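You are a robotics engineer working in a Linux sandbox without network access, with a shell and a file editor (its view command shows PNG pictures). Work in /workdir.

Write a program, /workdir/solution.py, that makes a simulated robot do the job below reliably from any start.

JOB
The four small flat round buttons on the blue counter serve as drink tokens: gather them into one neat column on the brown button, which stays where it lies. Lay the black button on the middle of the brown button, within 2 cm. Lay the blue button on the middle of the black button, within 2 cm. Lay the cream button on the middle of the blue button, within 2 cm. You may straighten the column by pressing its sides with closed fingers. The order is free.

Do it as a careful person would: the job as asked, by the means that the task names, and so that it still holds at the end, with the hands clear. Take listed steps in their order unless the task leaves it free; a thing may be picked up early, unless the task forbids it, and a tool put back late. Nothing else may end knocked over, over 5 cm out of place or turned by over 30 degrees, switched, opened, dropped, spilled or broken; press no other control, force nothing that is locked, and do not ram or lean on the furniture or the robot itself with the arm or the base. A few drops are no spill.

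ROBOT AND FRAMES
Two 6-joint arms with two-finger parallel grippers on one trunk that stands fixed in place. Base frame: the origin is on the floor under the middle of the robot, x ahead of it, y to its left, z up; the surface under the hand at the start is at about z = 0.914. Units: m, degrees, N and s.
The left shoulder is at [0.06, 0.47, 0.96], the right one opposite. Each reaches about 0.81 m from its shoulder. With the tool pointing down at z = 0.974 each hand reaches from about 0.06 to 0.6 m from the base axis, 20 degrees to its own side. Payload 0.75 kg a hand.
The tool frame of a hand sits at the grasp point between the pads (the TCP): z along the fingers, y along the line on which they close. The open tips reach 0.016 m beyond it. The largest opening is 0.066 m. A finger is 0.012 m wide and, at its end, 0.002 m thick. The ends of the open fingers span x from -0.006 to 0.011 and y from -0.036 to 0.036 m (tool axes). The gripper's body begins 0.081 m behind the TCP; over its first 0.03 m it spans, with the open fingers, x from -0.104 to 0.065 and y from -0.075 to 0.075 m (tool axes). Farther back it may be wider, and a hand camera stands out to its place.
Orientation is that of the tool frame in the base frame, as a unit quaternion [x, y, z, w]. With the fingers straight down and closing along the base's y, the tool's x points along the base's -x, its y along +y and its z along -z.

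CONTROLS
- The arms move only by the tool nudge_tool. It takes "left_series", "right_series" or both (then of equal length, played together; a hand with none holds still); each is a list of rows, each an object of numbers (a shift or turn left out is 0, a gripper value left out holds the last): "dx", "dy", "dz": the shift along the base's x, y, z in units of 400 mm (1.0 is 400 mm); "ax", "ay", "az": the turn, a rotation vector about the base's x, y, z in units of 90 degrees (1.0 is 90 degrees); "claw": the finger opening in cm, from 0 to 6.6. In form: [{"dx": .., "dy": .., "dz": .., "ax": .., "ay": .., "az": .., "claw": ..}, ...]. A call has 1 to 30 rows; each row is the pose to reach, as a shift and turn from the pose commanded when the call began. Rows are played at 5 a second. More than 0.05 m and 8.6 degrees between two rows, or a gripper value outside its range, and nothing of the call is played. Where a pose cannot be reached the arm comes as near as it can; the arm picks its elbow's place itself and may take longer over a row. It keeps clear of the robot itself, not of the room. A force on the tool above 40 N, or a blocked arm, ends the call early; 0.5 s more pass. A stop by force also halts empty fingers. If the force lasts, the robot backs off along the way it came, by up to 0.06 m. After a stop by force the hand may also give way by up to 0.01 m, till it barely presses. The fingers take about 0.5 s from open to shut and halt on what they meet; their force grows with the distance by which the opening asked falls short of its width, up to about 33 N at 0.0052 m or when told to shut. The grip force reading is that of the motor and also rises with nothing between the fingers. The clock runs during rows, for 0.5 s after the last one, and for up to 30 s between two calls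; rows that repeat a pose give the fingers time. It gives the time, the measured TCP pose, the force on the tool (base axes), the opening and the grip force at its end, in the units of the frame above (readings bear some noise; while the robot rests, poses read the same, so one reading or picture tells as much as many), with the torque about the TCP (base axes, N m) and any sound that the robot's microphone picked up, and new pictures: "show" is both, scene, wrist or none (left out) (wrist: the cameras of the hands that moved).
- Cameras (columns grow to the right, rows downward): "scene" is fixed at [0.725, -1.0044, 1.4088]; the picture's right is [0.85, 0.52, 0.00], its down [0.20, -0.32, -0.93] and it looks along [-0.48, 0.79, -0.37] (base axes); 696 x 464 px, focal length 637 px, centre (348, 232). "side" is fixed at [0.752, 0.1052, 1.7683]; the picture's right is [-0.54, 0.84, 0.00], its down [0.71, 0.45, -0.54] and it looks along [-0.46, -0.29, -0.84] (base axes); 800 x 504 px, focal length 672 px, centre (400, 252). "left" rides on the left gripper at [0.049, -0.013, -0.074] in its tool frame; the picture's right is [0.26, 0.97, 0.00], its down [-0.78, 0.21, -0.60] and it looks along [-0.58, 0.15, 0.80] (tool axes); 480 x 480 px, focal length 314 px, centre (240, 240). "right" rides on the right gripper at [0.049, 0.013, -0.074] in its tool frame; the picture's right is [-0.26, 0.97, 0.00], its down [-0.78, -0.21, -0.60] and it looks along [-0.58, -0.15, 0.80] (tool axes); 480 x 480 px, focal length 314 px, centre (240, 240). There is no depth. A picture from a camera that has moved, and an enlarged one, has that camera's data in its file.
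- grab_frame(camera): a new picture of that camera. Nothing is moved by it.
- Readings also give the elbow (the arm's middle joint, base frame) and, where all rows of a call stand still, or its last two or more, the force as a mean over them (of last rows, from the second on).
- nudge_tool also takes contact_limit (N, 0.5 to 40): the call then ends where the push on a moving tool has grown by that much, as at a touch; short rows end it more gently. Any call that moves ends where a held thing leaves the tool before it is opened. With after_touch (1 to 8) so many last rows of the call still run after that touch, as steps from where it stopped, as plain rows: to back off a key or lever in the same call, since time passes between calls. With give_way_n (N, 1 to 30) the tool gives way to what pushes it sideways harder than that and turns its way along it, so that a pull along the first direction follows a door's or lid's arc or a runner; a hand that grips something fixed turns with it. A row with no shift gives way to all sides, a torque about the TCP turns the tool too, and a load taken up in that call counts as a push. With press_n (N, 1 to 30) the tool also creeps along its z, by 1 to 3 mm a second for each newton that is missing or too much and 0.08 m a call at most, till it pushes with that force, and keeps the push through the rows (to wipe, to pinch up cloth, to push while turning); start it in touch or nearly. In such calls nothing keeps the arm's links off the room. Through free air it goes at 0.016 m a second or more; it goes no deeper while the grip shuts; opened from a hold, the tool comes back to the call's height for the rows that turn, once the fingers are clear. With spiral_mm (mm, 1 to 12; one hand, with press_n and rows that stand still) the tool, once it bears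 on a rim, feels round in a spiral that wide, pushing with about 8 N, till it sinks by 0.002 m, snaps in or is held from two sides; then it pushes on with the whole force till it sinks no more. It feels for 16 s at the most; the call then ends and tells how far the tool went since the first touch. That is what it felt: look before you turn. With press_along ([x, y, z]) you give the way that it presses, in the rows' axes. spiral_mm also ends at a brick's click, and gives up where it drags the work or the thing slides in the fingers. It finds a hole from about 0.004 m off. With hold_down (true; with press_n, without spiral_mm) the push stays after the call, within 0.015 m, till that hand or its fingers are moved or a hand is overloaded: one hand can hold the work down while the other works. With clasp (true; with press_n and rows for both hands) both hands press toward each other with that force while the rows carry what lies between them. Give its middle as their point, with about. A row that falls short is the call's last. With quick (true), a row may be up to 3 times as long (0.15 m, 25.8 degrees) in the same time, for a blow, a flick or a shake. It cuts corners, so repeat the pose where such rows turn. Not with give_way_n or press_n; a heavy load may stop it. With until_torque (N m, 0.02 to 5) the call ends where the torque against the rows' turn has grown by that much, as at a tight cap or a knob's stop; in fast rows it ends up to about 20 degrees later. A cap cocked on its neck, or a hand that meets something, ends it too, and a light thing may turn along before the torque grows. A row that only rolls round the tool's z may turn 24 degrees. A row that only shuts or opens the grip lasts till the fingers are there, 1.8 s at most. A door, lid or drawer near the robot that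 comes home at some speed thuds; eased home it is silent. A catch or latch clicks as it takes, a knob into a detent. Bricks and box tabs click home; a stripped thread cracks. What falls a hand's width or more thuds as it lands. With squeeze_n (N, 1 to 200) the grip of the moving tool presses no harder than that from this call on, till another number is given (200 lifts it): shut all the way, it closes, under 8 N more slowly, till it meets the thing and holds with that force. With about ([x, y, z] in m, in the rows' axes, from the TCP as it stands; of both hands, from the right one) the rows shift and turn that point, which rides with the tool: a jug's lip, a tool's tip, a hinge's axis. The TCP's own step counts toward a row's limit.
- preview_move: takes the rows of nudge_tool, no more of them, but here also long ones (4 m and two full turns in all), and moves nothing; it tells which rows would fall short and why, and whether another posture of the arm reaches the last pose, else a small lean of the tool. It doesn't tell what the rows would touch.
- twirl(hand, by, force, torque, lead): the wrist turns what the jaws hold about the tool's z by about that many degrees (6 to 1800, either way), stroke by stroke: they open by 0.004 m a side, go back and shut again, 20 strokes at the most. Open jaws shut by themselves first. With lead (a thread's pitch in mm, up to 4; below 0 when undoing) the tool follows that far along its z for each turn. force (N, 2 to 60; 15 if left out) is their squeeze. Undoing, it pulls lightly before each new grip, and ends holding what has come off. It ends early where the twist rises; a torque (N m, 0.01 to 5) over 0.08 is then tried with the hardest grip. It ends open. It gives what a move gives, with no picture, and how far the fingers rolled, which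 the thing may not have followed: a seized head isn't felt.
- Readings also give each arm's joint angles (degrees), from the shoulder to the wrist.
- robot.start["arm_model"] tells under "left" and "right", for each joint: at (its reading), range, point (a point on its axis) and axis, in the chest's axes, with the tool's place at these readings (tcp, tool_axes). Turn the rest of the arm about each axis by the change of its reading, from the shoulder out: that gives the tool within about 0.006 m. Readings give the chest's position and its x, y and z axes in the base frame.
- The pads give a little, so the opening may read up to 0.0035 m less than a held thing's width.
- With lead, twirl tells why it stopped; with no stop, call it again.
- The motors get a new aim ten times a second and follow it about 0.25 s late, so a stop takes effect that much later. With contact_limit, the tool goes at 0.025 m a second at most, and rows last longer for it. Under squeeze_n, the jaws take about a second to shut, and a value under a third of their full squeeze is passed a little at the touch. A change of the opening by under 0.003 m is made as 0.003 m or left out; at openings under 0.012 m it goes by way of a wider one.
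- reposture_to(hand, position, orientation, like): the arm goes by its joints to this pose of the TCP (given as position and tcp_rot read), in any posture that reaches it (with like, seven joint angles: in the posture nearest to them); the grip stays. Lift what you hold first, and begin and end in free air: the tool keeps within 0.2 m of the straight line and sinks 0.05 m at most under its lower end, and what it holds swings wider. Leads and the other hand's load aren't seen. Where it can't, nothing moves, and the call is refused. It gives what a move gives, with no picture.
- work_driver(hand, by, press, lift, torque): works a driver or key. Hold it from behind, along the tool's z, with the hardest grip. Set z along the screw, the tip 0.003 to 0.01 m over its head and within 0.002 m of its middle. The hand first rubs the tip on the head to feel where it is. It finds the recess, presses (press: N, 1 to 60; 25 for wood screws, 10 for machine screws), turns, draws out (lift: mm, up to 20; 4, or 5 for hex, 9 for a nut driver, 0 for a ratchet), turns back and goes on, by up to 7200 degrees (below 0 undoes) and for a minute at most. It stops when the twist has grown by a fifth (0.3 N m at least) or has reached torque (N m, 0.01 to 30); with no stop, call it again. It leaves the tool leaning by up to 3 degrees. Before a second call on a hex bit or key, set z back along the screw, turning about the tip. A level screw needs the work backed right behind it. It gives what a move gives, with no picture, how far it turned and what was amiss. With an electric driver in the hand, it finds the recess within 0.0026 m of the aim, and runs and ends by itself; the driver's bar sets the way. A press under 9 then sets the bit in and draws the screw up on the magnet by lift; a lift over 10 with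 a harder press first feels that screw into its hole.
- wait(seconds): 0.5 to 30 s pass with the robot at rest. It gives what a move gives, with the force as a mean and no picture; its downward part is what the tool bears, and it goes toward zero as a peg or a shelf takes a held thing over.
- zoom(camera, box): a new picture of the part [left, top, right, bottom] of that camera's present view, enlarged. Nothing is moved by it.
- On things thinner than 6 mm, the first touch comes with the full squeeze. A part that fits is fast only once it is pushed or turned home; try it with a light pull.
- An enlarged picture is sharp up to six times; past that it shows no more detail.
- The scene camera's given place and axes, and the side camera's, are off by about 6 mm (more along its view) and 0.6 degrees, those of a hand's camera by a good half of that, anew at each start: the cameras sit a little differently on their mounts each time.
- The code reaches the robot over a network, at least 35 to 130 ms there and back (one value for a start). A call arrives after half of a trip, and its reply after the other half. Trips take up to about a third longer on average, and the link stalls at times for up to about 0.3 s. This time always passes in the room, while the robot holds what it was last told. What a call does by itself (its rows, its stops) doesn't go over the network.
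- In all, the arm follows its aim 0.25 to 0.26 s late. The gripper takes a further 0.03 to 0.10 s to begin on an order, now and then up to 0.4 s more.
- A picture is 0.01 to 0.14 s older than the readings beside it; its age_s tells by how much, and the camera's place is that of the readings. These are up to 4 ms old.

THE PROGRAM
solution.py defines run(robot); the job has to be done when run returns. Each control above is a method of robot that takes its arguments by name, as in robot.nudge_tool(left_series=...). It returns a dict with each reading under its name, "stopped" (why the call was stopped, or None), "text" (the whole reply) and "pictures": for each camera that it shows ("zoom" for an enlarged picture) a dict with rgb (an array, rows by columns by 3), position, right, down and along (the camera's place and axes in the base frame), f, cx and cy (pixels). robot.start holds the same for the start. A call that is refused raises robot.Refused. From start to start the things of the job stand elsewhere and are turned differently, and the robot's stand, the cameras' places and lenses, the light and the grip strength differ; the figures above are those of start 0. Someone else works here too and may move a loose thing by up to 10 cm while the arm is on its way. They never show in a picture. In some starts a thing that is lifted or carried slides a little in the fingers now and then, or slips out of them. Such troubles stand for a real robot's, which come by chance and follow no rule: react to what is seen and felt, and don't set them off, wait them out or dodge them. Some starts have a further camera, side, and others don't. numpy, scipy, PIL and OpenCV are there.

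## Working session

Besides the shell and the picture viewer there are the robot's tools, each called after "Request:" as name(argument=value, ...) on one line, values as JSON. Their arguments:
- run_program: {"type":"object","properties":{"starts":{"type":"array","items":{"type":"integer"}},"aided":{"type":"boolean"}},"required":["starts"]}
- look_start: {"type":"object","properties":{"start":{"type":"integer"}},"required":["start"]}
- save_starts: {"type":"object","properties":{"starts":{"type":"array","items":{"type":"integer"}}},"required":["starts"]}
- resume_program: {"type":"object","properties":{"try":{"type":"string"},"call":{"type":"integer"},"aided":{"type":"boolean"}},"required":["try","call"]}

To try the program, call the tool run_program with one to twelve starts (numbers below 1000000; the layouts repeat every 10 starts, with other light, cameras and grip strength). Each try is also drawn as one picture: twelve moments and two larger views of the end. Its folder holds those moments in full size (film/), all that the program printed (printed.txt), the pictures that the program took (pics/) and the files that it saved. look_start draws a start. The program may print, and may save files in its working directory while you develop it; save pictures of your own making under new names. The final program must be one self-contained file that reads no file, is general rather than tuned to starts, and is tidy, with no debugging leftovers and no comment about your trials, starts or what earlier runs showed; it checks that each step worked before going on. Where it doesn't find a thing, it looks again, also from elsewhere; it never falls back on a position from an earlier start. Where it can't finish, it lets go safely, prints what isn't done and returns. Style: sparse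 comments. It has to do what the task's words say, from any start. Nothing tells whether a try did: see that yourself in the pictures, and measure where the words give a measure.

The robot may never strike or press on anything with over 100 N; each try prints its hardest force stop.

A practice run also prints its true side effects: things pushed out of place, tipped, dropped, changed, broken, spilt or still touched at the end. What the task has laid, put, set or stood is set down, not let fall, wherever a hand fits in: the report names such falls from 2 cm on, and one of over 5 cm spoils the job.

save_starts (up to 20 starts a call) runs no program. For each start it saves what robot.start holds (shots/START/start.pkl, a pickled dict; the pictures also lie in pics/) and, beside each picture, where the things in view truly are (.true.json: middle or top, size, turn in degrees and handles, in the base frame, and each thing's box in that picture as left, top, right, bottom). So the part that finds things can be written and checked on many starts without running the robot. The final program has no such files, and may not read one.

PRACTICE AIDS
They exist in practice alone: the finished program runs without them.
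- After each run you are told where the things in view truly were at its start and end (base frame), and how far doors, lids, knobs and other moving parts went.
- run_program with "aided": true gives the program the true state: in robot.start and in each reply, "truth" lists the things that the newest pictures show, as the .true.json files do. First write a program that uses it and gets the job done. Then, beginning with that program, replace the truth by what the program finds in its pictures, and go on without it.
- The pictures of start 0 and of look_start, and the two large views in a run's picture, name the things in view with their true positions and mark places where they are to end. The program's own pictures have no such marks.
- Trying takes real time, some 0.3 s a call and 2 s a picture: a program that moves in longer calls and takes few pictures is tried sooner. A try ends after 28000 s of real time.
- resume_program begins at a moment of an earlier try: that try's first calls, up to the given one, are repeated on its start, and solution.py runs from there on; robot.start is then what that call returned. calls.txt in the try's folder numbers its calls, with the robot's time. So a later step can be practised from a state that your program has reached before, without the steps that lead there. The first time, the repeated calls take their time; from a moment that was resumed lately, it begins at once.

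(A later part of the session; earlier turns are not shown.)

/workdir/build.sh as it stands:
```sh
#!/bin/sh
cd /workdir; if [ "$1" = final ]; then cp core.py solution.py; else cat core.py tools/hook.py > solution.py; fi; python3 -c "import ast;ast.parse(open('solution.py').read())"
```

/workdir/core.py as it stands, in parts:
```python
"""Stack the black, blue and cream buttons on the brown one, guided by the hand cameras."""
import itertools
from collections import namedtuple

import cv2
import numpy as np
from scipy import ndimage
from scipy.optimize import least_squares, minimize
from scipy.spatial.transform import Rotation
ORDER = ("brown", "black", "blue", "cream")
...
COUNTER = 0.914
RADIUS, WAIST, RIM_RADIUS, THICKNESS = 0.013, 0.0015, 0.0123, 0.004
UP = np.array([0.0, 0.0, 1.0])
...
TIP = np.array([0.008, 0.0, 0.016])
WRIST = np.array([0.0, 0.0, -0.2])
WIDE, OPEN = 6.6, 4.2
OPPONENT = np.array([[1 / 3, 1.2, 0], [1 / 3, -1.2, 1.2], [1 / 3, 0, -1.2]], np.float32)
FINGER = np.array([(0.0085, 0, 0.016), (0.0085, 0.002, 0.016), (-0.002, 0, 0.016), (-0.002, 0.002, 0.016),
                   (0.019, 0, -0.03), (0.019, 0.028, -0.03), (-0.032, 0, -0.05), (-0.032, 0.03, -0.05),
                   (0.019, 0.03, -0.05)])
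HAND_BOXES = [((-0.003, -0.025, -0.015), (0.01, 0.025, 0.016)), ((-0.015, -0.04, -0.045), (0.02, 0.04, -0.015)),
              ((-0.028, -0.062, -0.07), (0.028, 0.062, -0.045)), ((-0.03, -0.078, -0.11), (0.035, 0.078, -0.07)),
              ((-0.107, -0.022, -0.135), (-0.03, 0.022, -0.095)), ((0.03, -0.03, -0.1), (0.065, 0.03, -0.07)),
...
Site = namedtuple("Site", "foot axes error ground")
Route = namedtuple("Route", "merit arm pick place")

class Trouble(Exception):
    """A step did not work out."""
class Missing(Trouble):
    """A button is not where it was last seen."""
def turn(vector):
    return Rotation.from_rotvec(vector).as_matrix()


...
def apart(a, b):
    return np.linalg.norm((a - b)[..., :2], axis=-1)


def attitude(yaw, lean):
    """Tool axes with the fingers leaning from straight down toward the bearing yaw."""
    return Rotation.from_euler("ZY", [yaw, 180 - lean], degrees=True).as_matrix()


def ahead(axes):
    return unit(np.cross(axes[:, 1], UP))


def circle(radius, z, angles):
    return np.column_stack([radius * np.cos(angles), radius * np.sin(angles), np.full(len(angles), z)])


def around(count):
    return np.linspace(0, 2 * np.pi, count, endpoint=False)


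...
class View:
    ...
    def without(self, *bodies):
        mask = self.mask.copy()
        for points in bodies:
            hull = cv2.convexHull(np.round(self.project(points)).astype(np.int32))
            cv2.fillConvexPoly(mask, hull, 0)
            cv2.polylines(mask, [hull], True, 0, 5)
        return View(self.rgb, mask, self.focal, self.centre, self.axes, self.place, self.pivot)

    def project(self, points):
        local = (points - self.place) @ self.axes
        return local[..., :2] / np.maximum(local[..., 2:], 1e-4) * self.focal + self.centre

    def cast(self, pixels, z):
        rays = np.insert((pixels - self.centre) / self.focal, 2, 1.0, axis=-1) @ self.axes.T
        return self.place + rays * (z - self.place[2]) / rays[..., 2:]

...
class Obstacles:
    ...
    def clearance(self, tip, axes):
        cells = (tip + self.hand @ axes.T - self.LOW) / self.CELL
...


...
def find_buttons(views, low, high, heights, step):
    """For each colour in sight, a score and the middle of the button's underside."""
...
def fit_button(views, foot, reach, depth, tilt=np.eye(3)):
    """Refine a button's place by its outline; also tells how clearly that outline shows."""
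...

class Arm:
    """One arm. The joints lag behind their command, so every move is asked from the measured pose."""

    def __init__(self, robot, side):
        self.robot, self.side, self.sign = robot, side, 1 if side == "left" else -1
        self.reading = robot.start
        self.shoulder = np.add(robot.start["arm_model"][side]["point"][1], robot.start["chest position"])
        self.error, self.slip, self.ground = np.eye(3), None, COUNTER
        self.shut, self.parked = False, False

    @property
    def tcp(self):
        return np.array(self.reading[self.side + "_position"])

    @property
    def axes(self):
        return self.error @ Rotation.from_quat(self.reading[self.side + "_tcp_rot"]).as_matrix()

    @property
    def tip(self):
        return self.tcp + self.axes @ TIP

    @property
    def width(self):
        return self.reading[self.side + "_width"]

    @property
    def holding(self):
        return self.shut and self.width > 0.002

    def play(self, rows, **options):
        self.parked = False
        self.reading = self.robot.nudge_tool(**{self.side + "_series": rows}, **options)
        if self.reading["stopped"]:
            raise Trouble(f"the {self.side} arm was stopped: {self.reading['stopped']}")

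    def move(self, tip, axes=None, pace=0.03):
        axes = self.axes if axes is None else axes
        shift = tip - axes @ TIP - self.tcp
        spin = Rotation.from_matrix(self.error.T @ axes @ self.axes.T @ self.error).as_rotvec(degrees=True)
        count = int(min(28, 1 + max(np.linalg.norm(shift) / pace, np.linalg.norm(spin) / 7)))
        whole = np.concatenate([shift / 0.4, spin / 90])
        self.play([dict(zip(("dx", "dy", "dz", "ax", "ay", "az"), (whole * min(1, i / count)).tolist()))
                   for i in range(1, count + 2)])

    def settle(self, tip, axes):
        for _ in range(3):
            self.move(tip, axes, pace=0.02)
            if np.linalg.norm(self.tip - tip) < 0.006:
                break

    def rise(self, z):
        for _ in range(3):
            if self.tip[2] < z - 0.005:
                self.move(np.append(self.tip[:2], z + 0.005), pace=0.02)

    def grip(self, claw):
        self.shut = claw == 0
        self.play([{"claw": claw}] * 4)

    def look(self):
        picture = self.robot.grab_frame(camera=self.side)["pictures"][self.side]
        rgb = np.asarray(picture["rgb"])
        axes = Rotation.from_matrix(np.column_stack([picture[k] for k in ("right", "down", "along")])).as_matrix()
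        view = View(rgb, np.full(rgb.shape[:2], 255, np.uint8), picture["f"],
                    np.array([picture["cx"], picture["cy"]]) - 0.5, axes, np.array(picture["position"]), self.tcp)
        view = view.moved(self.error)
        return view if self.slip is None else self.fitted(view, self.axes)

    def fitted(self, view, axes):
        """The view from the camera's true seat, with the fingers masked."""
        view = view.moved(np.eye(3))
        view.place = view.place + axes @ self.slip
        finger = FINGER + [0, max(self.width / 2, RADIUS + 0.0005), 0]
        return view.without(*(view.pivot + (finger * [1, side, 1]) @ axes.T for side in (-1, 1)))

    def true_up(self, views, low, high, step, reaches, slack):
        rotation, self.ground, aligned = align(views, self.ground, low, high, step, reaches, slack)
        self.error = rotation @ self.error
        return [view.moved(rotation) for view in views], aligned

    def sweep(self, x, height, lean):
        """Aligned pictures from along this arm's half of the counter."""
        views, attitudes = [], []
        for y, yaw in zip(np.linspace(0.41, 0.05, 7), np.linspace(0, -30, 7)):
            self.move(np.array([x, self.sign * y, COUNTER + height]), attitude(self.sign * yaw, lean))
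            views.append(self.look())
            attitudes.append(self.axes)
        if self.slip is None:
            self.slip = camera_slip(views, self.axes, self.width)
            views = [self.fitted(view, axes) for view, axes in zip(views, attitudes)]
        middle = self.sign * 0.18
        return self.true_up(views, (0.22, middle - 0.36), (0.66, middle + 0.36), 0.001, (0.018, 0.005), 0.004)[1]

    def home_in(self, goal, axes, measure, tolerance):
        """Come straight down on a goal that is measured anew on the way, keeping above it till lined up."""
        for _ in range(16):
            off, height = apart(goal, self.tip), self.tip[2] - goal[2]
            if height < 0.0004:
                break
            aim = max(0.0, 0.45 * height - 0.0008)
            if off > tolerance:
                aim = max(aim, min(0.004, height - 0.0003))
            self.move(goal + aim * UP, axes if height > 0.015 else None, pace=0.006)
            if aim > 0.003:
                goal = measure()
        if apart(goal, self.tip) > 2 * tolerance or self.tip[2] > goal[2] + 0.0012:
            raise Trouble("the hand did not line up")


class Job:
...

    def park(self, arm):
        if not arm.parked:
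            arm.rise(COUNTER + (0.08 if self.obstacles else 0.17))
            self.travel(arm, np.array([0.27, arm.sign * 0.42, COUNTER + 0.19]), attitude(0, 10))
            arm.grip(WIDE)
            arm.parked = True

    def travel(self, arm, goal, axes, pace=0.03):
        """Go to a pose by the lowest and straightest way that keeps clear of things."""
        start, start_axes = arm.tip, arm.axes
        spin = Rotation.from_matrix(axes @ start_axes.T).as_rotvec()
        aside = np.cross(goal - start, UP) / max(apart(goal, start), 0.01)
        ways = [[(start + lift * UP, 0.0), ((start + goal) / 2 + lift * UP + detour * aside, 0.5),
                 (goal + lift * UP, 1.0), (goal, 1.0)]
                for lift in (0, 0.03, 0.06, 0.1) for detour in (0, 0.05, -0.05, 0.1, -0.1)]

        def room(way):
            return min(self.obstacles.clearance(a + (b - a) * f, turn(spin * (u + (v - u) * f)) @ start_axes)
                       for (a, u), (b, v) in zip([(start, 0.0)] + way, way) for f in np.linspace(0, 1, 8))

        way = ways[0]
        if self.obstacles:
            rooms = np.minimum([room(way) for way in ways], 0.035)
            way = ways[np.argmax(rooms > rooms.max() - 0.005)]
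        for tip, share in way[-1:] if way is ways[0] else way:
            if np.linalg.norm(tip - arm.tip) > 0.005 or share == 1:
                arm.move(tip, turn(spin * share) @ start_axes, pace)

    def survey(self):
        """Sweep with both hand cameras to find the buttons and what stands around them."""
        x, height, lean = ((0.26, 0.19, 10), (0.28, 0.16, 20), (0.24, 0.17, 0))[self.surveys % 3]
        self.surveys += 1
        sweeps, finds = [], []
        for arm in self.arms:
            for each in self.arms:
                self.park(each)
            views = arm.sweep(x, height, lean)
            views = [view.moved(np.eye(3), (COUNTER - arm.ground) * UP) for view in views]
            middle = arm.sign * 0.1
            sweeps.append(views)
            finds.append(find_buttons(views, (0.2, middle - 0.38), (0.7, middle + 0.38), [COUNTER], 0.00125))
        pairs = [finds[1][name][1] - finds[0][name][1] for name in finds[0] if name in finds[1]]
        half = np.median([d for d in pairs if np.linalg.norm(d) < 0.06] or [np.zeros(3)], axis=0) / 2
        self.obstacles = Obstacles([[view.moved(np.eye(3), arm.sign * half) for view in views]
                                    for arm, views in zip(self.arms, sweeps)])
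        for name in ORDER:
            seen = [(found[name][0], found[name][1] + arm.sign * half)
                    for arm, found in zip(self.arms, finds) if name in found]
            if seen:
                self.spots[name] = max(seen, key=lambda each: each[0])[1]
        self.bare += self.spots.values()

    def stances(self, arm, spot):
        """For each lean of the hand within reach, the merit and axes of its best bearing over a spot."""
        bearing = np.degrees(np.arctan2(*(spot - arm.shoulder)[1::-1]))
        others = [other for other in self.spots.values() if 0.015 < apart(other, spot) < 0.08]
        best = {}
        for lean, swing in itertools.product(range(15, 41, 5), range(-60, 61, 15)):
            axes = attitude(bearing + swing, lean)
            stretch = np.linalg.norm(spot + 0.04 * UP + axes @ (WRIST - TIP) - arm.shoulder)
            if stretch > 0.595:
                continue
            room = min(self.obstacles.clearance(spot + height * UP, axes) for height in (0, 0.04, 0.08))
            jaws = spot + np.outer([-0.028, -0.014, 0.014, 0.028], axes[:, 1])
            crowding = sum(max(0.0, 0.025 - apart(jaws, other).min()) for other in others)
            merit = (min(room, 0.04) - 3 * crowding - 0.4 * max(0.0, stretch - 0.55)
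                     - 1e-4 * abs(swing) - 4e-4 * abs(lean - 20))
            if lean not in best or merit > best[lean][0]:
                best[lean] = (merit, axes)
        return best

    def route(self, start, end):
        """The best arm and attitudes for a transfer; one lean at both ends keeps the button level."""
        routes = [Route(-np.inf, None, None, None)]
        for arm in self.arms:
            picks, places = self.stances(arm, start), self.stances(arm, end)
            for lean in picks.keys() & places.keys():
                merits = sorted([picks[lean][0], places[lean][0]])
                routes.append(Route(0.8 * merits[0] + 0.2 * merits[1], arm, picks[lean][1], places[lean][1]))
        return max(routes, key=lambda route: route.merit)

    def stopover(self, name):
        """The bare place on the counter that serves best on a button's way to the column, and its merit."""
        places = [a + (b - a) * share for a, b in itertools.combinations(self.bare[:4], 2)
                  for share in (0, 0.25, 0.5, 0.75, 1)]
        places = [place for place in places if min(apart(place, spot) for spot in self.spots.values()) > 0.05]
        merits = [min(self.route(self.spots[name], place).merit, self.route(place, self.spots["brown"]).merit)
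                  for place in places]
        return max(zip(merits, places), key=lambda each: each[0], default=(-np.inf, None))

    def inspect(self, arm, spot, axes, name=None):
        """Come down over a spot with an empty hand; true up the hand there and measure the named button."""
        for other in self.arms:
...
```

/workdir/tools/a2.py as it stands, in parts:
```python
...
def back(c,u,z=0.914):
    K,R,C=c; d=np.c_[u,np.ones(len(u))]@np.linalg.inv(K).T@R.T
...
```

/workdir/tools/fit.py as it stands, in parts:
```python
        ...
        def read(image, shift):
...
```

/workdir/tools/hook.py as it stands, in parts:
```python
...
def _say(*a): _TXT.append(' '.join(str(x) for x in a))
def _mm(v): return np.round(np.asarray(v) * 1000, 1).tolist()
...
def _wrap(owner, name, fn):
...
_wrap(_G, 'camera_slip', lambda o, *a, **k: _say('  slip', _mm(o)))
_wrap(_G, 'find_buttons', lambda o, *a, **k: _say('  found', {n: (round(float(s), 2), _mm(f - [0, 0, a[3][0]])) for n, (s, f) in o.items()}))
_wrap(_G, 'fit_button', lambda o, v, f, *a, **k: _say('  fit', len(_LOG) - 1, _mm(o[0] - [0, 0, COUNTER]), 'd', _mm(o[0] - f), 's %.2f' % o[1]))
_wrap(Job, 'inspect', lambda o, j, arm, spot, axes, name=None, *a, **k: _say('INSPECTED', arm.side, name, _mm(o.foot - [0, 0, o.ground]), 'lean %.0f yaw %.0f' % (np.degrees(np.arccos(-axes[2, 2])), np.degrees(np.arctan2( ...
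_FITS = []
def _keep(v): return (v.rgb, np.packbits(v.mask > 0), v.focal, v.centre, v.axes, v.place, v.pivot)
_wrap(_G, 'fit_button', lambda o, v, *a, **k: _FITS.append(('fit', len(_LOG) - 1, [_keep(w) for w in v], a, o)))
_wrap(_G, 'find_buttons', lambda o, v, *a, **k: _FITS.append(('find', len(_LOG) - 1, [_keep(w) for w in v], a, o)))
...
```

```bash
cd /workdir && python3 - <<'E'
s=open('core.py').read()
head=s[:s.index('class Arm:')]
head=head.replace('''import itertools
from collections import namedtuple
''','''import itertools
from collections import Counter, namedtuple
from contextlib import suppress
''').replace("import least_squares, minimize","import least_squares, lsq_linear, minimize")
head=head.replace('''WIDE, OPEN = 6.6, 4.2
''','''WIDE, OPEN = 6.6, 4.2
# Left under the fingertips at release: if they bear on the button below, they drag it as they open.
GAP = 0.003
JOINTS = [0, 1, 3, 4, 5, 6]
# How far a joint's command has to lead it before friction lets it move.
PLAY = np.radians([0.12, 1.0, 0.35, 0.08, 0.15, 0.1])
''').replace('''Route = namedtuple("Route", "merit arm pick place")''','''Route = namedtuple("Route", "merit arm lean pick place")
Hold = namedtuple("Hold", "offset axes support")''')
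head=head.replace('''def attitude(yaw''','''def turn_between(start, end):
    return Rotation.from_matrix(end @ start.T).as_rotvec()


def attitude(yaw''')
head+='''def locate_buttons(views, middle, reach, ground, step):
    """The undersides of the buttons around a place, each at the level where its outline fits best."""
    view, levels = views[-1], ground + THICKNESS * np.arange(len(ORDER))
    feet = {}
    for name, (_, foot) in find_buttons(views, middle - reach, middle + reach, levels, step).items():
        pixel = view.project(foot + THICKNESS * UP)
        fits = [fit_button(views, view.cast(pixel, z + THICKNESS) - THICKNESS * UP, 0.002, 0.0025) for z in levels]
        feet[name] = max(fits, key=lambda fit: fit[1])[0]
    return feet


def locate_held(view, tip, axes, level_axes):
    """How a button sits between the fingers; it may have slid along the pads or tipped about them."""
    holds, merits = [], []
    for tilts in ((0, -4, 4), (-8, 8, -13, 13, -19, 19, -26, 26)):
        for degrees, slide in itertools.product(tilts, (-0.006, -0.002, 0.002, 0.006, 0.01)):
            own_axes = turn(np.radians([0, degrees, 0])) @ level_axes
            foot, support = fit_button([view], tip + slide * ahead(axes), 0.003, 0.003, axes @ own_axes)
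            holds.append(Hold((foot - tip) @ axes, own_axes, support))
            merits.append(support - 0.005 * abs(degrees) - 20 * abs(foot[2] - tip[2] + 0.001))
        if max(merits) > 0.65:
            break
    return holds[np.argmax(merits)]


'''
body='''class Arm:
    """One arm, whose soft joints stick short of their command and whose readings miss the hand's true attitude."""

    def __init__(self, robot, side):
        self.robot, self.side, self.sign = robot, side, 1 if side == "left" else -1
        self.reading = robot.start
        self.model = {key: np.array(value) for key, value in robot.start["arm_model"][side].items()}
        self.shoulder = self.model["point"][1] + robot.start["chest position"]
        self.command = self.tcp, self.read_axes
        self.error, self.slip, self.ground = np.eye(3), None, COUNTER
        self.shut, self.parked = False, False

    @property
    def tcp(self):
        return np.array(self.reading[self.side + "_position"])

    @property
    def read_axes(self):
        return Rotation.from_quat(self.reading[self.side + "_tcp_rot"]).as_matrix()

    @property
    def axes(self):
        return self.error @ self.read_axes

    @property
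    def tip(self):
        return self.tcp + self.axes @ TIP

    @property
    def width(self):
        return self.reading[self.side + "_width"]

    @property
    def holding(self):
        return self.shut and self.width > 0.002

    def jacobian(self, angles):
        frame, origin, axes, points = np.eye(3), np.zeros(3), [], []
        for axis, point, at, angle in zip(*(self.model[key][JOINTS] for key in ("axis", "point", "at")), angles):
            axes.append(frame @ axis)
            points.append(frame @ point + origin)
            frame = frame @ turn(axis * (angle - np.radians(at)))
            origin = points[-1] - frame @ point
        return np.vstack([np.cross(axes, frame @ self.model["tcp"] + origin - points).T, np.transpose(axes)])

    def twist_to(self, tcp, read_axes):
        return np.append(tcp - self.tcp, turn_between(self.read_axes, read_axes))

    def play(self, rows):
        self.parked = False
        try:
            self.reading = self.robot.nudge_tool(**{self.side + "_series": rows})
        except self.robot.Refused as refusal:
            raise Trouble(f"the {self.side} arm refused a move: {refusal}") from refusal
        if self.reading["stopped"]:
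            self.command = self.tcp, self.read_axes
            raise Trouble(f"the {self.side} arm was stopped: {self.reading['stopped']}")

    def move(self, tip, axes=None, pace=0.025):
        """Go straight to a pose, leading each joint through its friction, and come to rest without strain.

        With no axes it is a fine step down, in which the wrist spares shoulder and elbow from turning back.
        """
        goal_axes = self.axes if axes is None else axes
        twist = self.twist_to(tip - goal_axes @ TIP, self.error.T @ goal_axes)
        angles = np.radians(self.reading[self.side + "_joint angles"])[JOINTS]
        if axes is None:
            jacobian, weights = self.jacobian(angles), np.repeat([1, 0.02], 3)
            least = [-np.inf, 0, 0, -np.inf, -np.inf, -np.inf]
            twist = jacobian @ lsq_linear(weights[:, None] * jacobian, weights * twist, (least, np.inf), "bvls").x
        count = int(2 + max(np.linalg.norm(twist[:3]) / pace, np.linalg.norm(twist[3:]) / 0.07))
        if count > 27:
            self.move((self.tip + tip) / 2, turn(turn_between(self.axes, goal_axes) / 2) @ self.axes, pace)
            return self.move(tip, goal_axes, pace)
        shares, rows = (1 - np.cos(np.linspace(0, np.pi, count + 1))) / 2, []
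        for before, share in zip(shares, shares[1:]):
            jacobian = self.jacobian(angles)
            rates = np.linalg.lstsq(jacobian, twist, rcond=0.005)[0]
            angles += rates * (share - before)
            rows.append(twist * share + jacobian @ (PLAY * np.clip(rates / 0.001, -1, 1)))
        rows = (np.array(rows + rows[-1:] * 2 + [twist]) - self.twist_to(*self.command)) / np.repeat([0.4, np.pi / 2], 3)
        goal = self.tcp + twist[:3], turn(twist[3:]) @ self.read_axes
        self.play([dict(zip(("dx", "dy", "dz", "ax", "ay", "az"), row)) for row in rows.tolist()])
        # Part of what is missing is a joint that stuck; the rest is sag, which the next move has to make up.
        stuck = 0.4 * self.twist_to(*goal)
        self.command = self.tcp + stuck[:3], turn(stuck[3:]) @ self.read_axes

    def settle(self, tip, axes):
        for _ in range(3):
            self.move(tip, axes, pace=0.015)
            if np.linalg.norm(self.tip - tip) < 0.006:
                break

    def rise(self, z):
        for _ in range(3):
            if self.tip[2] < z - 0.005:
                self.move(np.append(self.tip[:2], z), self.axes, pace=0.015)

    def grip(self, claw):
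        self.shut = claw == 0
        self.play([{"claw": claw}] * 4)

'''
a=s.index('    def look(self):'); b=s.index('    def home_in(')
body+=s[a:b]
body+='''    def home_in(self, measure, axes, across, under):
        """Come straight down on a goal that is measured anew on the way; back up and retry after a bad landing."""
        goal, landings = measure(), 0
        for _ in range(16):
            height = self.tip[2] - goal[2]
            if height > 0.006:
                self.move(goal + 0.4 * height * UP, axes if height > 0.015 else None, pace=0.005)
            elif height > 0.0003 + 0.0007 * min(landings, 3):
                self.move(goal, pace=0.003)
                landings += 1
            elif apart(goal, self.tip) < across and height > -under:
                return
            else:
                self.move(self.tip + 0.012 * UP, axes, pace=0.005)
                across, landings = 1.25 * across, 0
            if self.tip[2] > goal[2] + 0.003:
                goal = measure()
        raise Trouble("the hand did not line up")


class Job:
    def __init__(self, robot):
        self.arms = [Arm(robot, side) for side in ("left", "right")]
        self.spots, self.bare, self.obstacles = {}, [], None
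        self.stacked, self.in_the_way = 1, None
        self.surveys, self.setbacks, self.misses = 0, Counter(), Counter()

    def note(self, name, foot):
        """Remember where a button lies; the top of the column stands for those under it."""
        for each in ORDER[:self.stacked] if name == ORDER[self.stacked - 1] else [name]:
            self.spots[each] = np.append(foot[:2], COUNTER)

'''
a=s.index('    def park(self'); b=s.index('    def survey(')
t=s[a:b].replace("Rotation.from_matrix(axes @ start_axes.T).as_rotvec()","turn_between(start_axes, axes)").replace("pace=0.03","pace=0.025")
body+=t
a=s.index('    def survey('); b=s.index('    def stances(')
t=s[a:b].replace("(0.2, middle - 0.38)","(0.17, middle - 0.38)").replace("for name in ORDER:","for name in ORDER[self.stacked - 1:]:").replace("self.spots[name] = max(seen, key=lambda each: each[0])[1]","self.note(name, max(seen, key=lambda each: each[0])[1])").replace("        self.bare += self.spots.values()\n","        self.bare += [spot for spot in self.spots.values() if all(apart(spot, old) > 0.03 for old in self.bare)]\n")
body+=t
body+='''    def stances(self, arm, spot):
        """For each lean of the hand within reach, the merit and axes of its best bearing over a spot."""
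        bearing = np.degrees(np.arctan2(*(spot - arm.shoulder)[1::-1]))
        others = [other for other in self.spots.values() if 0.004 < apart(other, spot) < 0.08]
        best = {}
        for lean, swing in itertools.product(range(15, 41, 5), range(-60, 61, 15)):
            axes = attitude(bearing + swing, lean)
            stretch = np.linalg.norm(spot + 0.04 * UP + axes @ (WRIST - TIP) - arm.shoulder)
            if stretch > 0.595:
                continue
            room = min(self.obstacles.clearance(spot + height * UP, axes) for height in (0, 0.04, 0.08))
            jaws = spot + np.outer([-0.028, -0.014, 0.014, 0.028], axes[:, 1])
            crowding = max([0.0] + [0.025 - apart(jaws, other).min() for other in others])
            merit = (min(room, 0.04) - 3 * crowding - 0.4 * max(0.0, stretch - 0.545)
                     - 1e-4 * abs(swing) - 4e-4 * abs(lean - 20))
            if lean not in best or merit > best[lean][0]:
                best[lean] = (merit, axes)
        return best

    def route(self, start, end):
        """The best arm and attitudes for a transfer; one lean at both ends keeps the button level."""
        routes = [Route(-np.inf, None, None, None, None)]
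        for arm in self.arms:
            picks, places = self.stances(arm, start), self.stances(arm, end)
            for lean in picks.keys() & places.keys():
                worse, better = sorted([picks[lean][0], places[lean][0]])
                merit = 0.8 * worse + 0.2 * better - 0.003 * self.setbacks[arm, lean]
                routes.append(Route(merit, arm, lean, picks[lean][1], places[lean][1]))
        return max(routes, key=lambda route: route.merit)

    def stopover(self, name):
        """The bare place on the counter that serves best on a button's way to the column, and its merit."""
        places = [a + (b - a) * share for a, b in itertools.combinations(self.bare, 2)
                  for share in (0, 0.25, 0.5, 0.75, 1)]
        places = [place for place in places if min(apart(place, spot) for spot in self.spots.values()) > 0.05]
        merits = [self.route(self.spots[name], place).merit + self.route(place, self.spots["brown"]).merit
                  for place in places]
        return max(zip(merits, places), key=lambda each: each[0], default=(-np.inf, None))

    def inspect(self, arm, spot, axes, name=None):
        """Come down over a spot with an empty hand; true up the hand there and measure the named button."""
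        for other in self.arms:
            if other is not arm:
                self.park(other)
        arm.rise(arm.ground + 0.05)
        foot = np.append(spot[:2], arm.ground)
        self.travel(arm, foot + 0.09 * UP - 0.02 * ahead(axes), axes)
        if abs(arm.width - OPEN / 100) > 0.004:
            arm.grip(OPEN)
        views = [arm.look()]
        arm.settle(foot + 0.055 * UP - 0.005 * ahead(axes), axes)
        views.append(arm.look())
        views, aligned = arm.true_up(views, foot - 0.12, foot + 0.12, 0.0007, (0.008, 0.003), 0.001)
        seen = locate_buttons(aligned, foot, 0.13, arm.ground, 0.001)
        self.review(seen, name, spot)
        foot = seen[name] if name else np.append(spot[:2], arm.ground)
        if apart(foot, arm.tip) > 0.015:
            arm.settle(foot + 0.048 * UP, axes)
        arm.settle(foot + 0.027 * UP - 0.002 * ahead(axes), axes)
        views.append(arm.look())
        _, aligned = arm.true_up(views, foot - 0.12, foot + 0.12, 0.0007, (0.003,), 0.001)
        if name is None:
            return Site(np.append(spot[:2], arm.ground), axes, arm.error, arm.ground)
        seen = locate_buttons(aligned[1:], foot, 0.04, arm.ground, 0.0008)
        if name not in seen:
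            raise Trouble(f"the {name} button went out of sight")
        return Site(seen[name], axes, arm.error, arm.ground)

    def review(self, seen, wanted, spot):
        """Take note of the buttons in sight, and give up the approach if what they show bears on it."""
        loose = [name for name in ORDER[self.stacked:] if name in seen and name != wanted]
        if wanted in seen:
            on_top = [name for name in loose if apart(seen[name], seen[wanted]) < 0.027
                      and (wanted in ORDER[:self.stacked] or seen[name][2] > seen[wanted][2] + 0.001)]
        else:
            on_top = [name for name in loose if apart(seen[name], spot) < 0.04]
        for name in ORDER[self.stacked - 1:]:
            if name in seen:
                self.note(name, seen[name])
        if on_top:
            self.in_the_way = max(on_top, key=lambda name: seen[name][2])
            raise Trouble(f"the {self.in_the_way} button is in the way")
        if wanted and wanted not in seen:
            raise Missing(f"the {wanted} button is not where it was")
        if wanted and apart(seen[wanted], spot) > 0.035:
            raise Trouble(f"the {wanted} button has moved")

    def pinch(self, arm, name, site):
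        """Take a button by its edge, with the fingertips just clear of what it lies on."""
        foot = site.foot
        raised = foot[2] > site.ground + 0.0028
        lift = (0.0014 if raised else 0.0003) - 0.0008 * min(self.misses[name], 3)

        def measure():
            nonlocal foot
            foot, support = fit_button([arm.look()], foot, 0.002, 0.0015)
            if support < 0.2:
                raise Trouble(f"the {name} button went out of sight")
            return foot - 0.001 * ahead(site.axes) + lift * UP

        arm.home_in(measure, site.axes, 0.0025, 0.0012 if raised else 0.01)
        arm.grip(0)
        if not 0.019 < arm.width < 0.028:
            self.misses[name] += 1
            arm.grip(OPEN)
            raise Trouble(f"the fingers missed the {name} button")

    def carry(self, arm, site, height):
        """Take the held button over a site, low enough that a slip does no harm."""
        arm.rise(max(arm.tip[2] + 0.012, arm.ground + THICKNESS * self.stacked + 0.016))
        arm.error, arm.ground = site.error, site.ground
        self.travel(arm, site.foot + height * UP, site.axes, pace=0.015)

    def set_down(self, arm, site):
        self.carry(arm, site, 0.025)
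        with suppress(Trouble):
            arm.home_in(lambda: site.foot + GAP * UP, site.axes, 0.006, 0.01)
        arm.grip(OPEN)

    def stack(self, arm, site, below):
        """Lay the held button on the middle of another; gives where that one lay just before."""
        level_axes, hold, target = arm.axes.T, None, site.foot

        def measure():
            nonlocal hold, target
            if not arm.holding:
                raise Trouble("the button slipped out")
            view = arm.look()
            if hold is None or 0.8 * hold.support > fit_button(
                    [view], arm.tip + arm.axes @ hold.offset, 0.0003, 0.0003, arm.axes @ hold.axes)[1]:
                hold = locate_held(view, arm.tip, arm.axes, level_axes)
            held, tilt = arm.tip + arm.axes @ hold.offset, arm.axes @ hold.axes
            if hold.support < 0.35 or tilt[2, 2] < np.cos(np.radians(16)):
                raise Trouble("the button sits askew in the fingers")
            body = held + np.vstack([circle(RADIUS, z, around(16)) for z in (0, THICKNESS)]) @ tilt.T
            if held[2] - target[2] > 0.024:
                target, support = fit_button([view.without(body)], target, 0.003, 0.001)
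                if support < 0.3:
                    raise Trouble(f"the {below} button is not where it was")
            drop = max(GAP, arm.tip[2] - body[:, 2].min() + 0.001)
            return np.append((target - held + arm.tip)[:2], target[2] + THICKNESS + drop)

        self.carry(arm, site, THICKNESS + 0.027)
        arm.home_in(measure, site.axes, 0.0016, 0.0012)
        arm.grip(OPEN)
        return target

    def transfer(self, name, spot, below=None):
        """Move a button to a bare spot, or onto the top of the column."""
        route = self.route(self.spots[name], spot)
        arm = route.arm
        if arm is None:
            raise Missing(f"the {name} button is out of reach")
        self.setbacks[arm, route.lean] += 1
        end = self.inspect(arm, spot, route.place, below)
        if below and self.stacked > 1 and end.foot[2] - end.ground < THICKNESS * (self.stacked - 1.6):
            self.stacked -= 1
            raise Trouble(f"the {below} button has come off the column")
        start = self.inspect(arm, self.spots[name], route.pick, name)
        self.pinch(arm, name, start)
        try:
            target = self.stack(arm, end, below) if below else None
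        finally:
            if arm.holding:
                self.set_down(arm, start if below else end)
            self.note(name, arm.tip)
        if below:
            shift = self.inspect(arm, target, route.place, name).foot - target
            if np.linalg.norm(shift[:2]) > 0.005 or shift[2] < THICKNESS / 2:
                raise Trouble(f"the {name} button does not lie on the middle of the {below} one")
            self.stacked += 1
        self.setbacks.clear()

    def step(self):
        name, below = ORDER[self.stacked], ORDER[self.stacked - 1]
        stray, self.in_the_way = self.in_the_way, None
        if name not in self.spots or below not in self.spots:
            raise Missing("not all the buttons have been found")
        merit = self.route(self.spots[name], self.spots[below]).merit
        if stray or merit < 0:
            relay_merit, place = self.stopover(stray or name)
            if place is not None and (stray or relay_merit > 2 * merit + 0.06):
                return self.transfer(stray or name, place)
        self.transfer(name, self.spots[below], below)

    def empty_hands(self):
        for arm in self.arms:
            if arm.holding:
                _, place = self.stopover("brown")
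                foot = np.append((arm.tip if place is None else place)[:2], arm.ground)
                self.set_down(arm, Site(foot, arm.axes, arm.error, arm.ground))

    def work(self):
        lost = True
        for _ in range(30):
            if self.stacked == len(ORDER) or (lost and self.surveys >= 7):
                break
            try:
                self.empty_hands()
                if lost:
                    self.survey()
                    lost = False
                self.step()
            except Trouble as trouble:
                print(f"Looking again: {trouble}.")
                lost = lost or isinstance(trouble, Missing)

    def withdraw(self):
        for _, arm in itertools.product(range(2), self.arms):
            with suppress(Trouble):
                self.empty_hands()
                self.park(arm)


def run(robot):
    job = Job(robot)
    try:
        job.work()
    finally:
        job.withdraw()
    if job.stacked == len(ORDER):
        print("Done: the black, blue and cream buttons stand on the brown one.")
    else:
        print("Not done: these buttons are not on the column:", ", ".join(ORDER[job.stacked:]))
'''
open('core.py','w').write(head+body)
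h=open('tools/hook.py').read()
h=h.replace("_wrap(_G, 'fit_button', lambda o, v, f, *a, **k: _say('  fit', len(_LOG) - 1, _mm(o[0] - [0, 0, COUNTER]), 'd', _mm(o[0] - f), 's %.2f' % o[1]))",
"""import sys as _sys
def _top(): return _sys._getframe(3).f_code.co_name in ('measure',)
_wrap(_G, 'fit_button', lambda o, v, f, *a, **k: _top() and _say('  fit', len(_LOG) - 1, _mm(o[0] - [0, 0, COUNTER]), 'd', _mm(o[0] - f), 's %.2f' % o[1]))
_wrap(_G, 'locate_buttons', lambda o, v, m, r, g, s: _say('  seen', {n: _mm(f - [0, 0, g]) for n, f in o.items()}))
_wrap(_G, 'locate_held', lambda o, v, tip, A, lv: _say('  held', _mm([A @ o.offset @ ahead(A), o.offset[1], (A @ o.offset)[2]]), 'tilt %.0f s %.2f' % (np.degrees(turn_between(lv, o.axes)[1]), o.support)))""")
h=h.replace("_wrap(_G, 'fit_button', lambda o, v, *a, **k: _FITS.append(('fit', len(_LOG) - 1, [_keep(w) for w in v], a, o)))",
"""_wrap(_G, 'fit_button', lambda o, v, *a, **k: _sys._getframe(2).f_code.co_name == 'measure' and _FITS.append(('fit', len(_LOG) - 1, [_keep(w) for w in v], a, o)))
_wrap(_G, 'locate_held', lambda o, v, tip, A, lv: _FITS.append(('fit', len(_LOG) - 1, [_keep(v)], (tip, A, lv, A @ o.axes), (tip + A @ o.offset, o.support))))
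_wrap(_G, 'locate_buttons', lambda o, v, m, *a: [_FITS.append(('fit', len(_LOG) - 1, [_keep(w) for w in v], (m,) + a[:2], (f, 0))) for f in o.values() if apart(f, m) < .04])""")
h=h.replace("_sys._getframe(3).f_code.co_name in ('measure',)","_sys._getframe(3).f_code.co_name == 'measure' or _sys._getframe(4).f_code.co_name == 'measure' and _sys._getframe(3).f_code.co_name == 'f'")
h=h.replace("_wrap(_G, 'find_buttons', lambda o, *a, **k: _say('  found', {n: (round(float(s), 2), _mm(f - [0, 0, a[3][0]])) for n, (s, f) in o.items()}))","_wrap(_G, 'find_buttons', lambda o, *a, **k: _say('  found', {n: (round(float(s), 2), _mm(f - [0, 0, a[3][0]])) if len(a[3]) == 1 else round(float(s), 2) for n, (s, f) in o.items()}))")
open('tools/hook.py','w').write(h)
E
./build.sh; python3 -m pyflakes core.py 2>&1 | head; awk 'length>120' core.py | wc -l; grep -n "def _top" -A1 tools/hook.py | cut -c1-220
```

```text
python3.13: No module named pyflakes
1
33:def _top(): return _sys._getframe(3).f_code.co_name == 'measure' or _sys._getframe(4).f_code.co_name == 'measure' and _sys._getframe(3).f_code.co_name == 'f'
34-_wrap(_G, 'fit_button', lambda o, v, f, *a, **k: _top() and _say('  fit', len(_LOG) - 1, _mm(o[0] - [0, 0, COUNTER]), 'd', _mm(o[0] - f), 's %.2f' % o[1]))
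```

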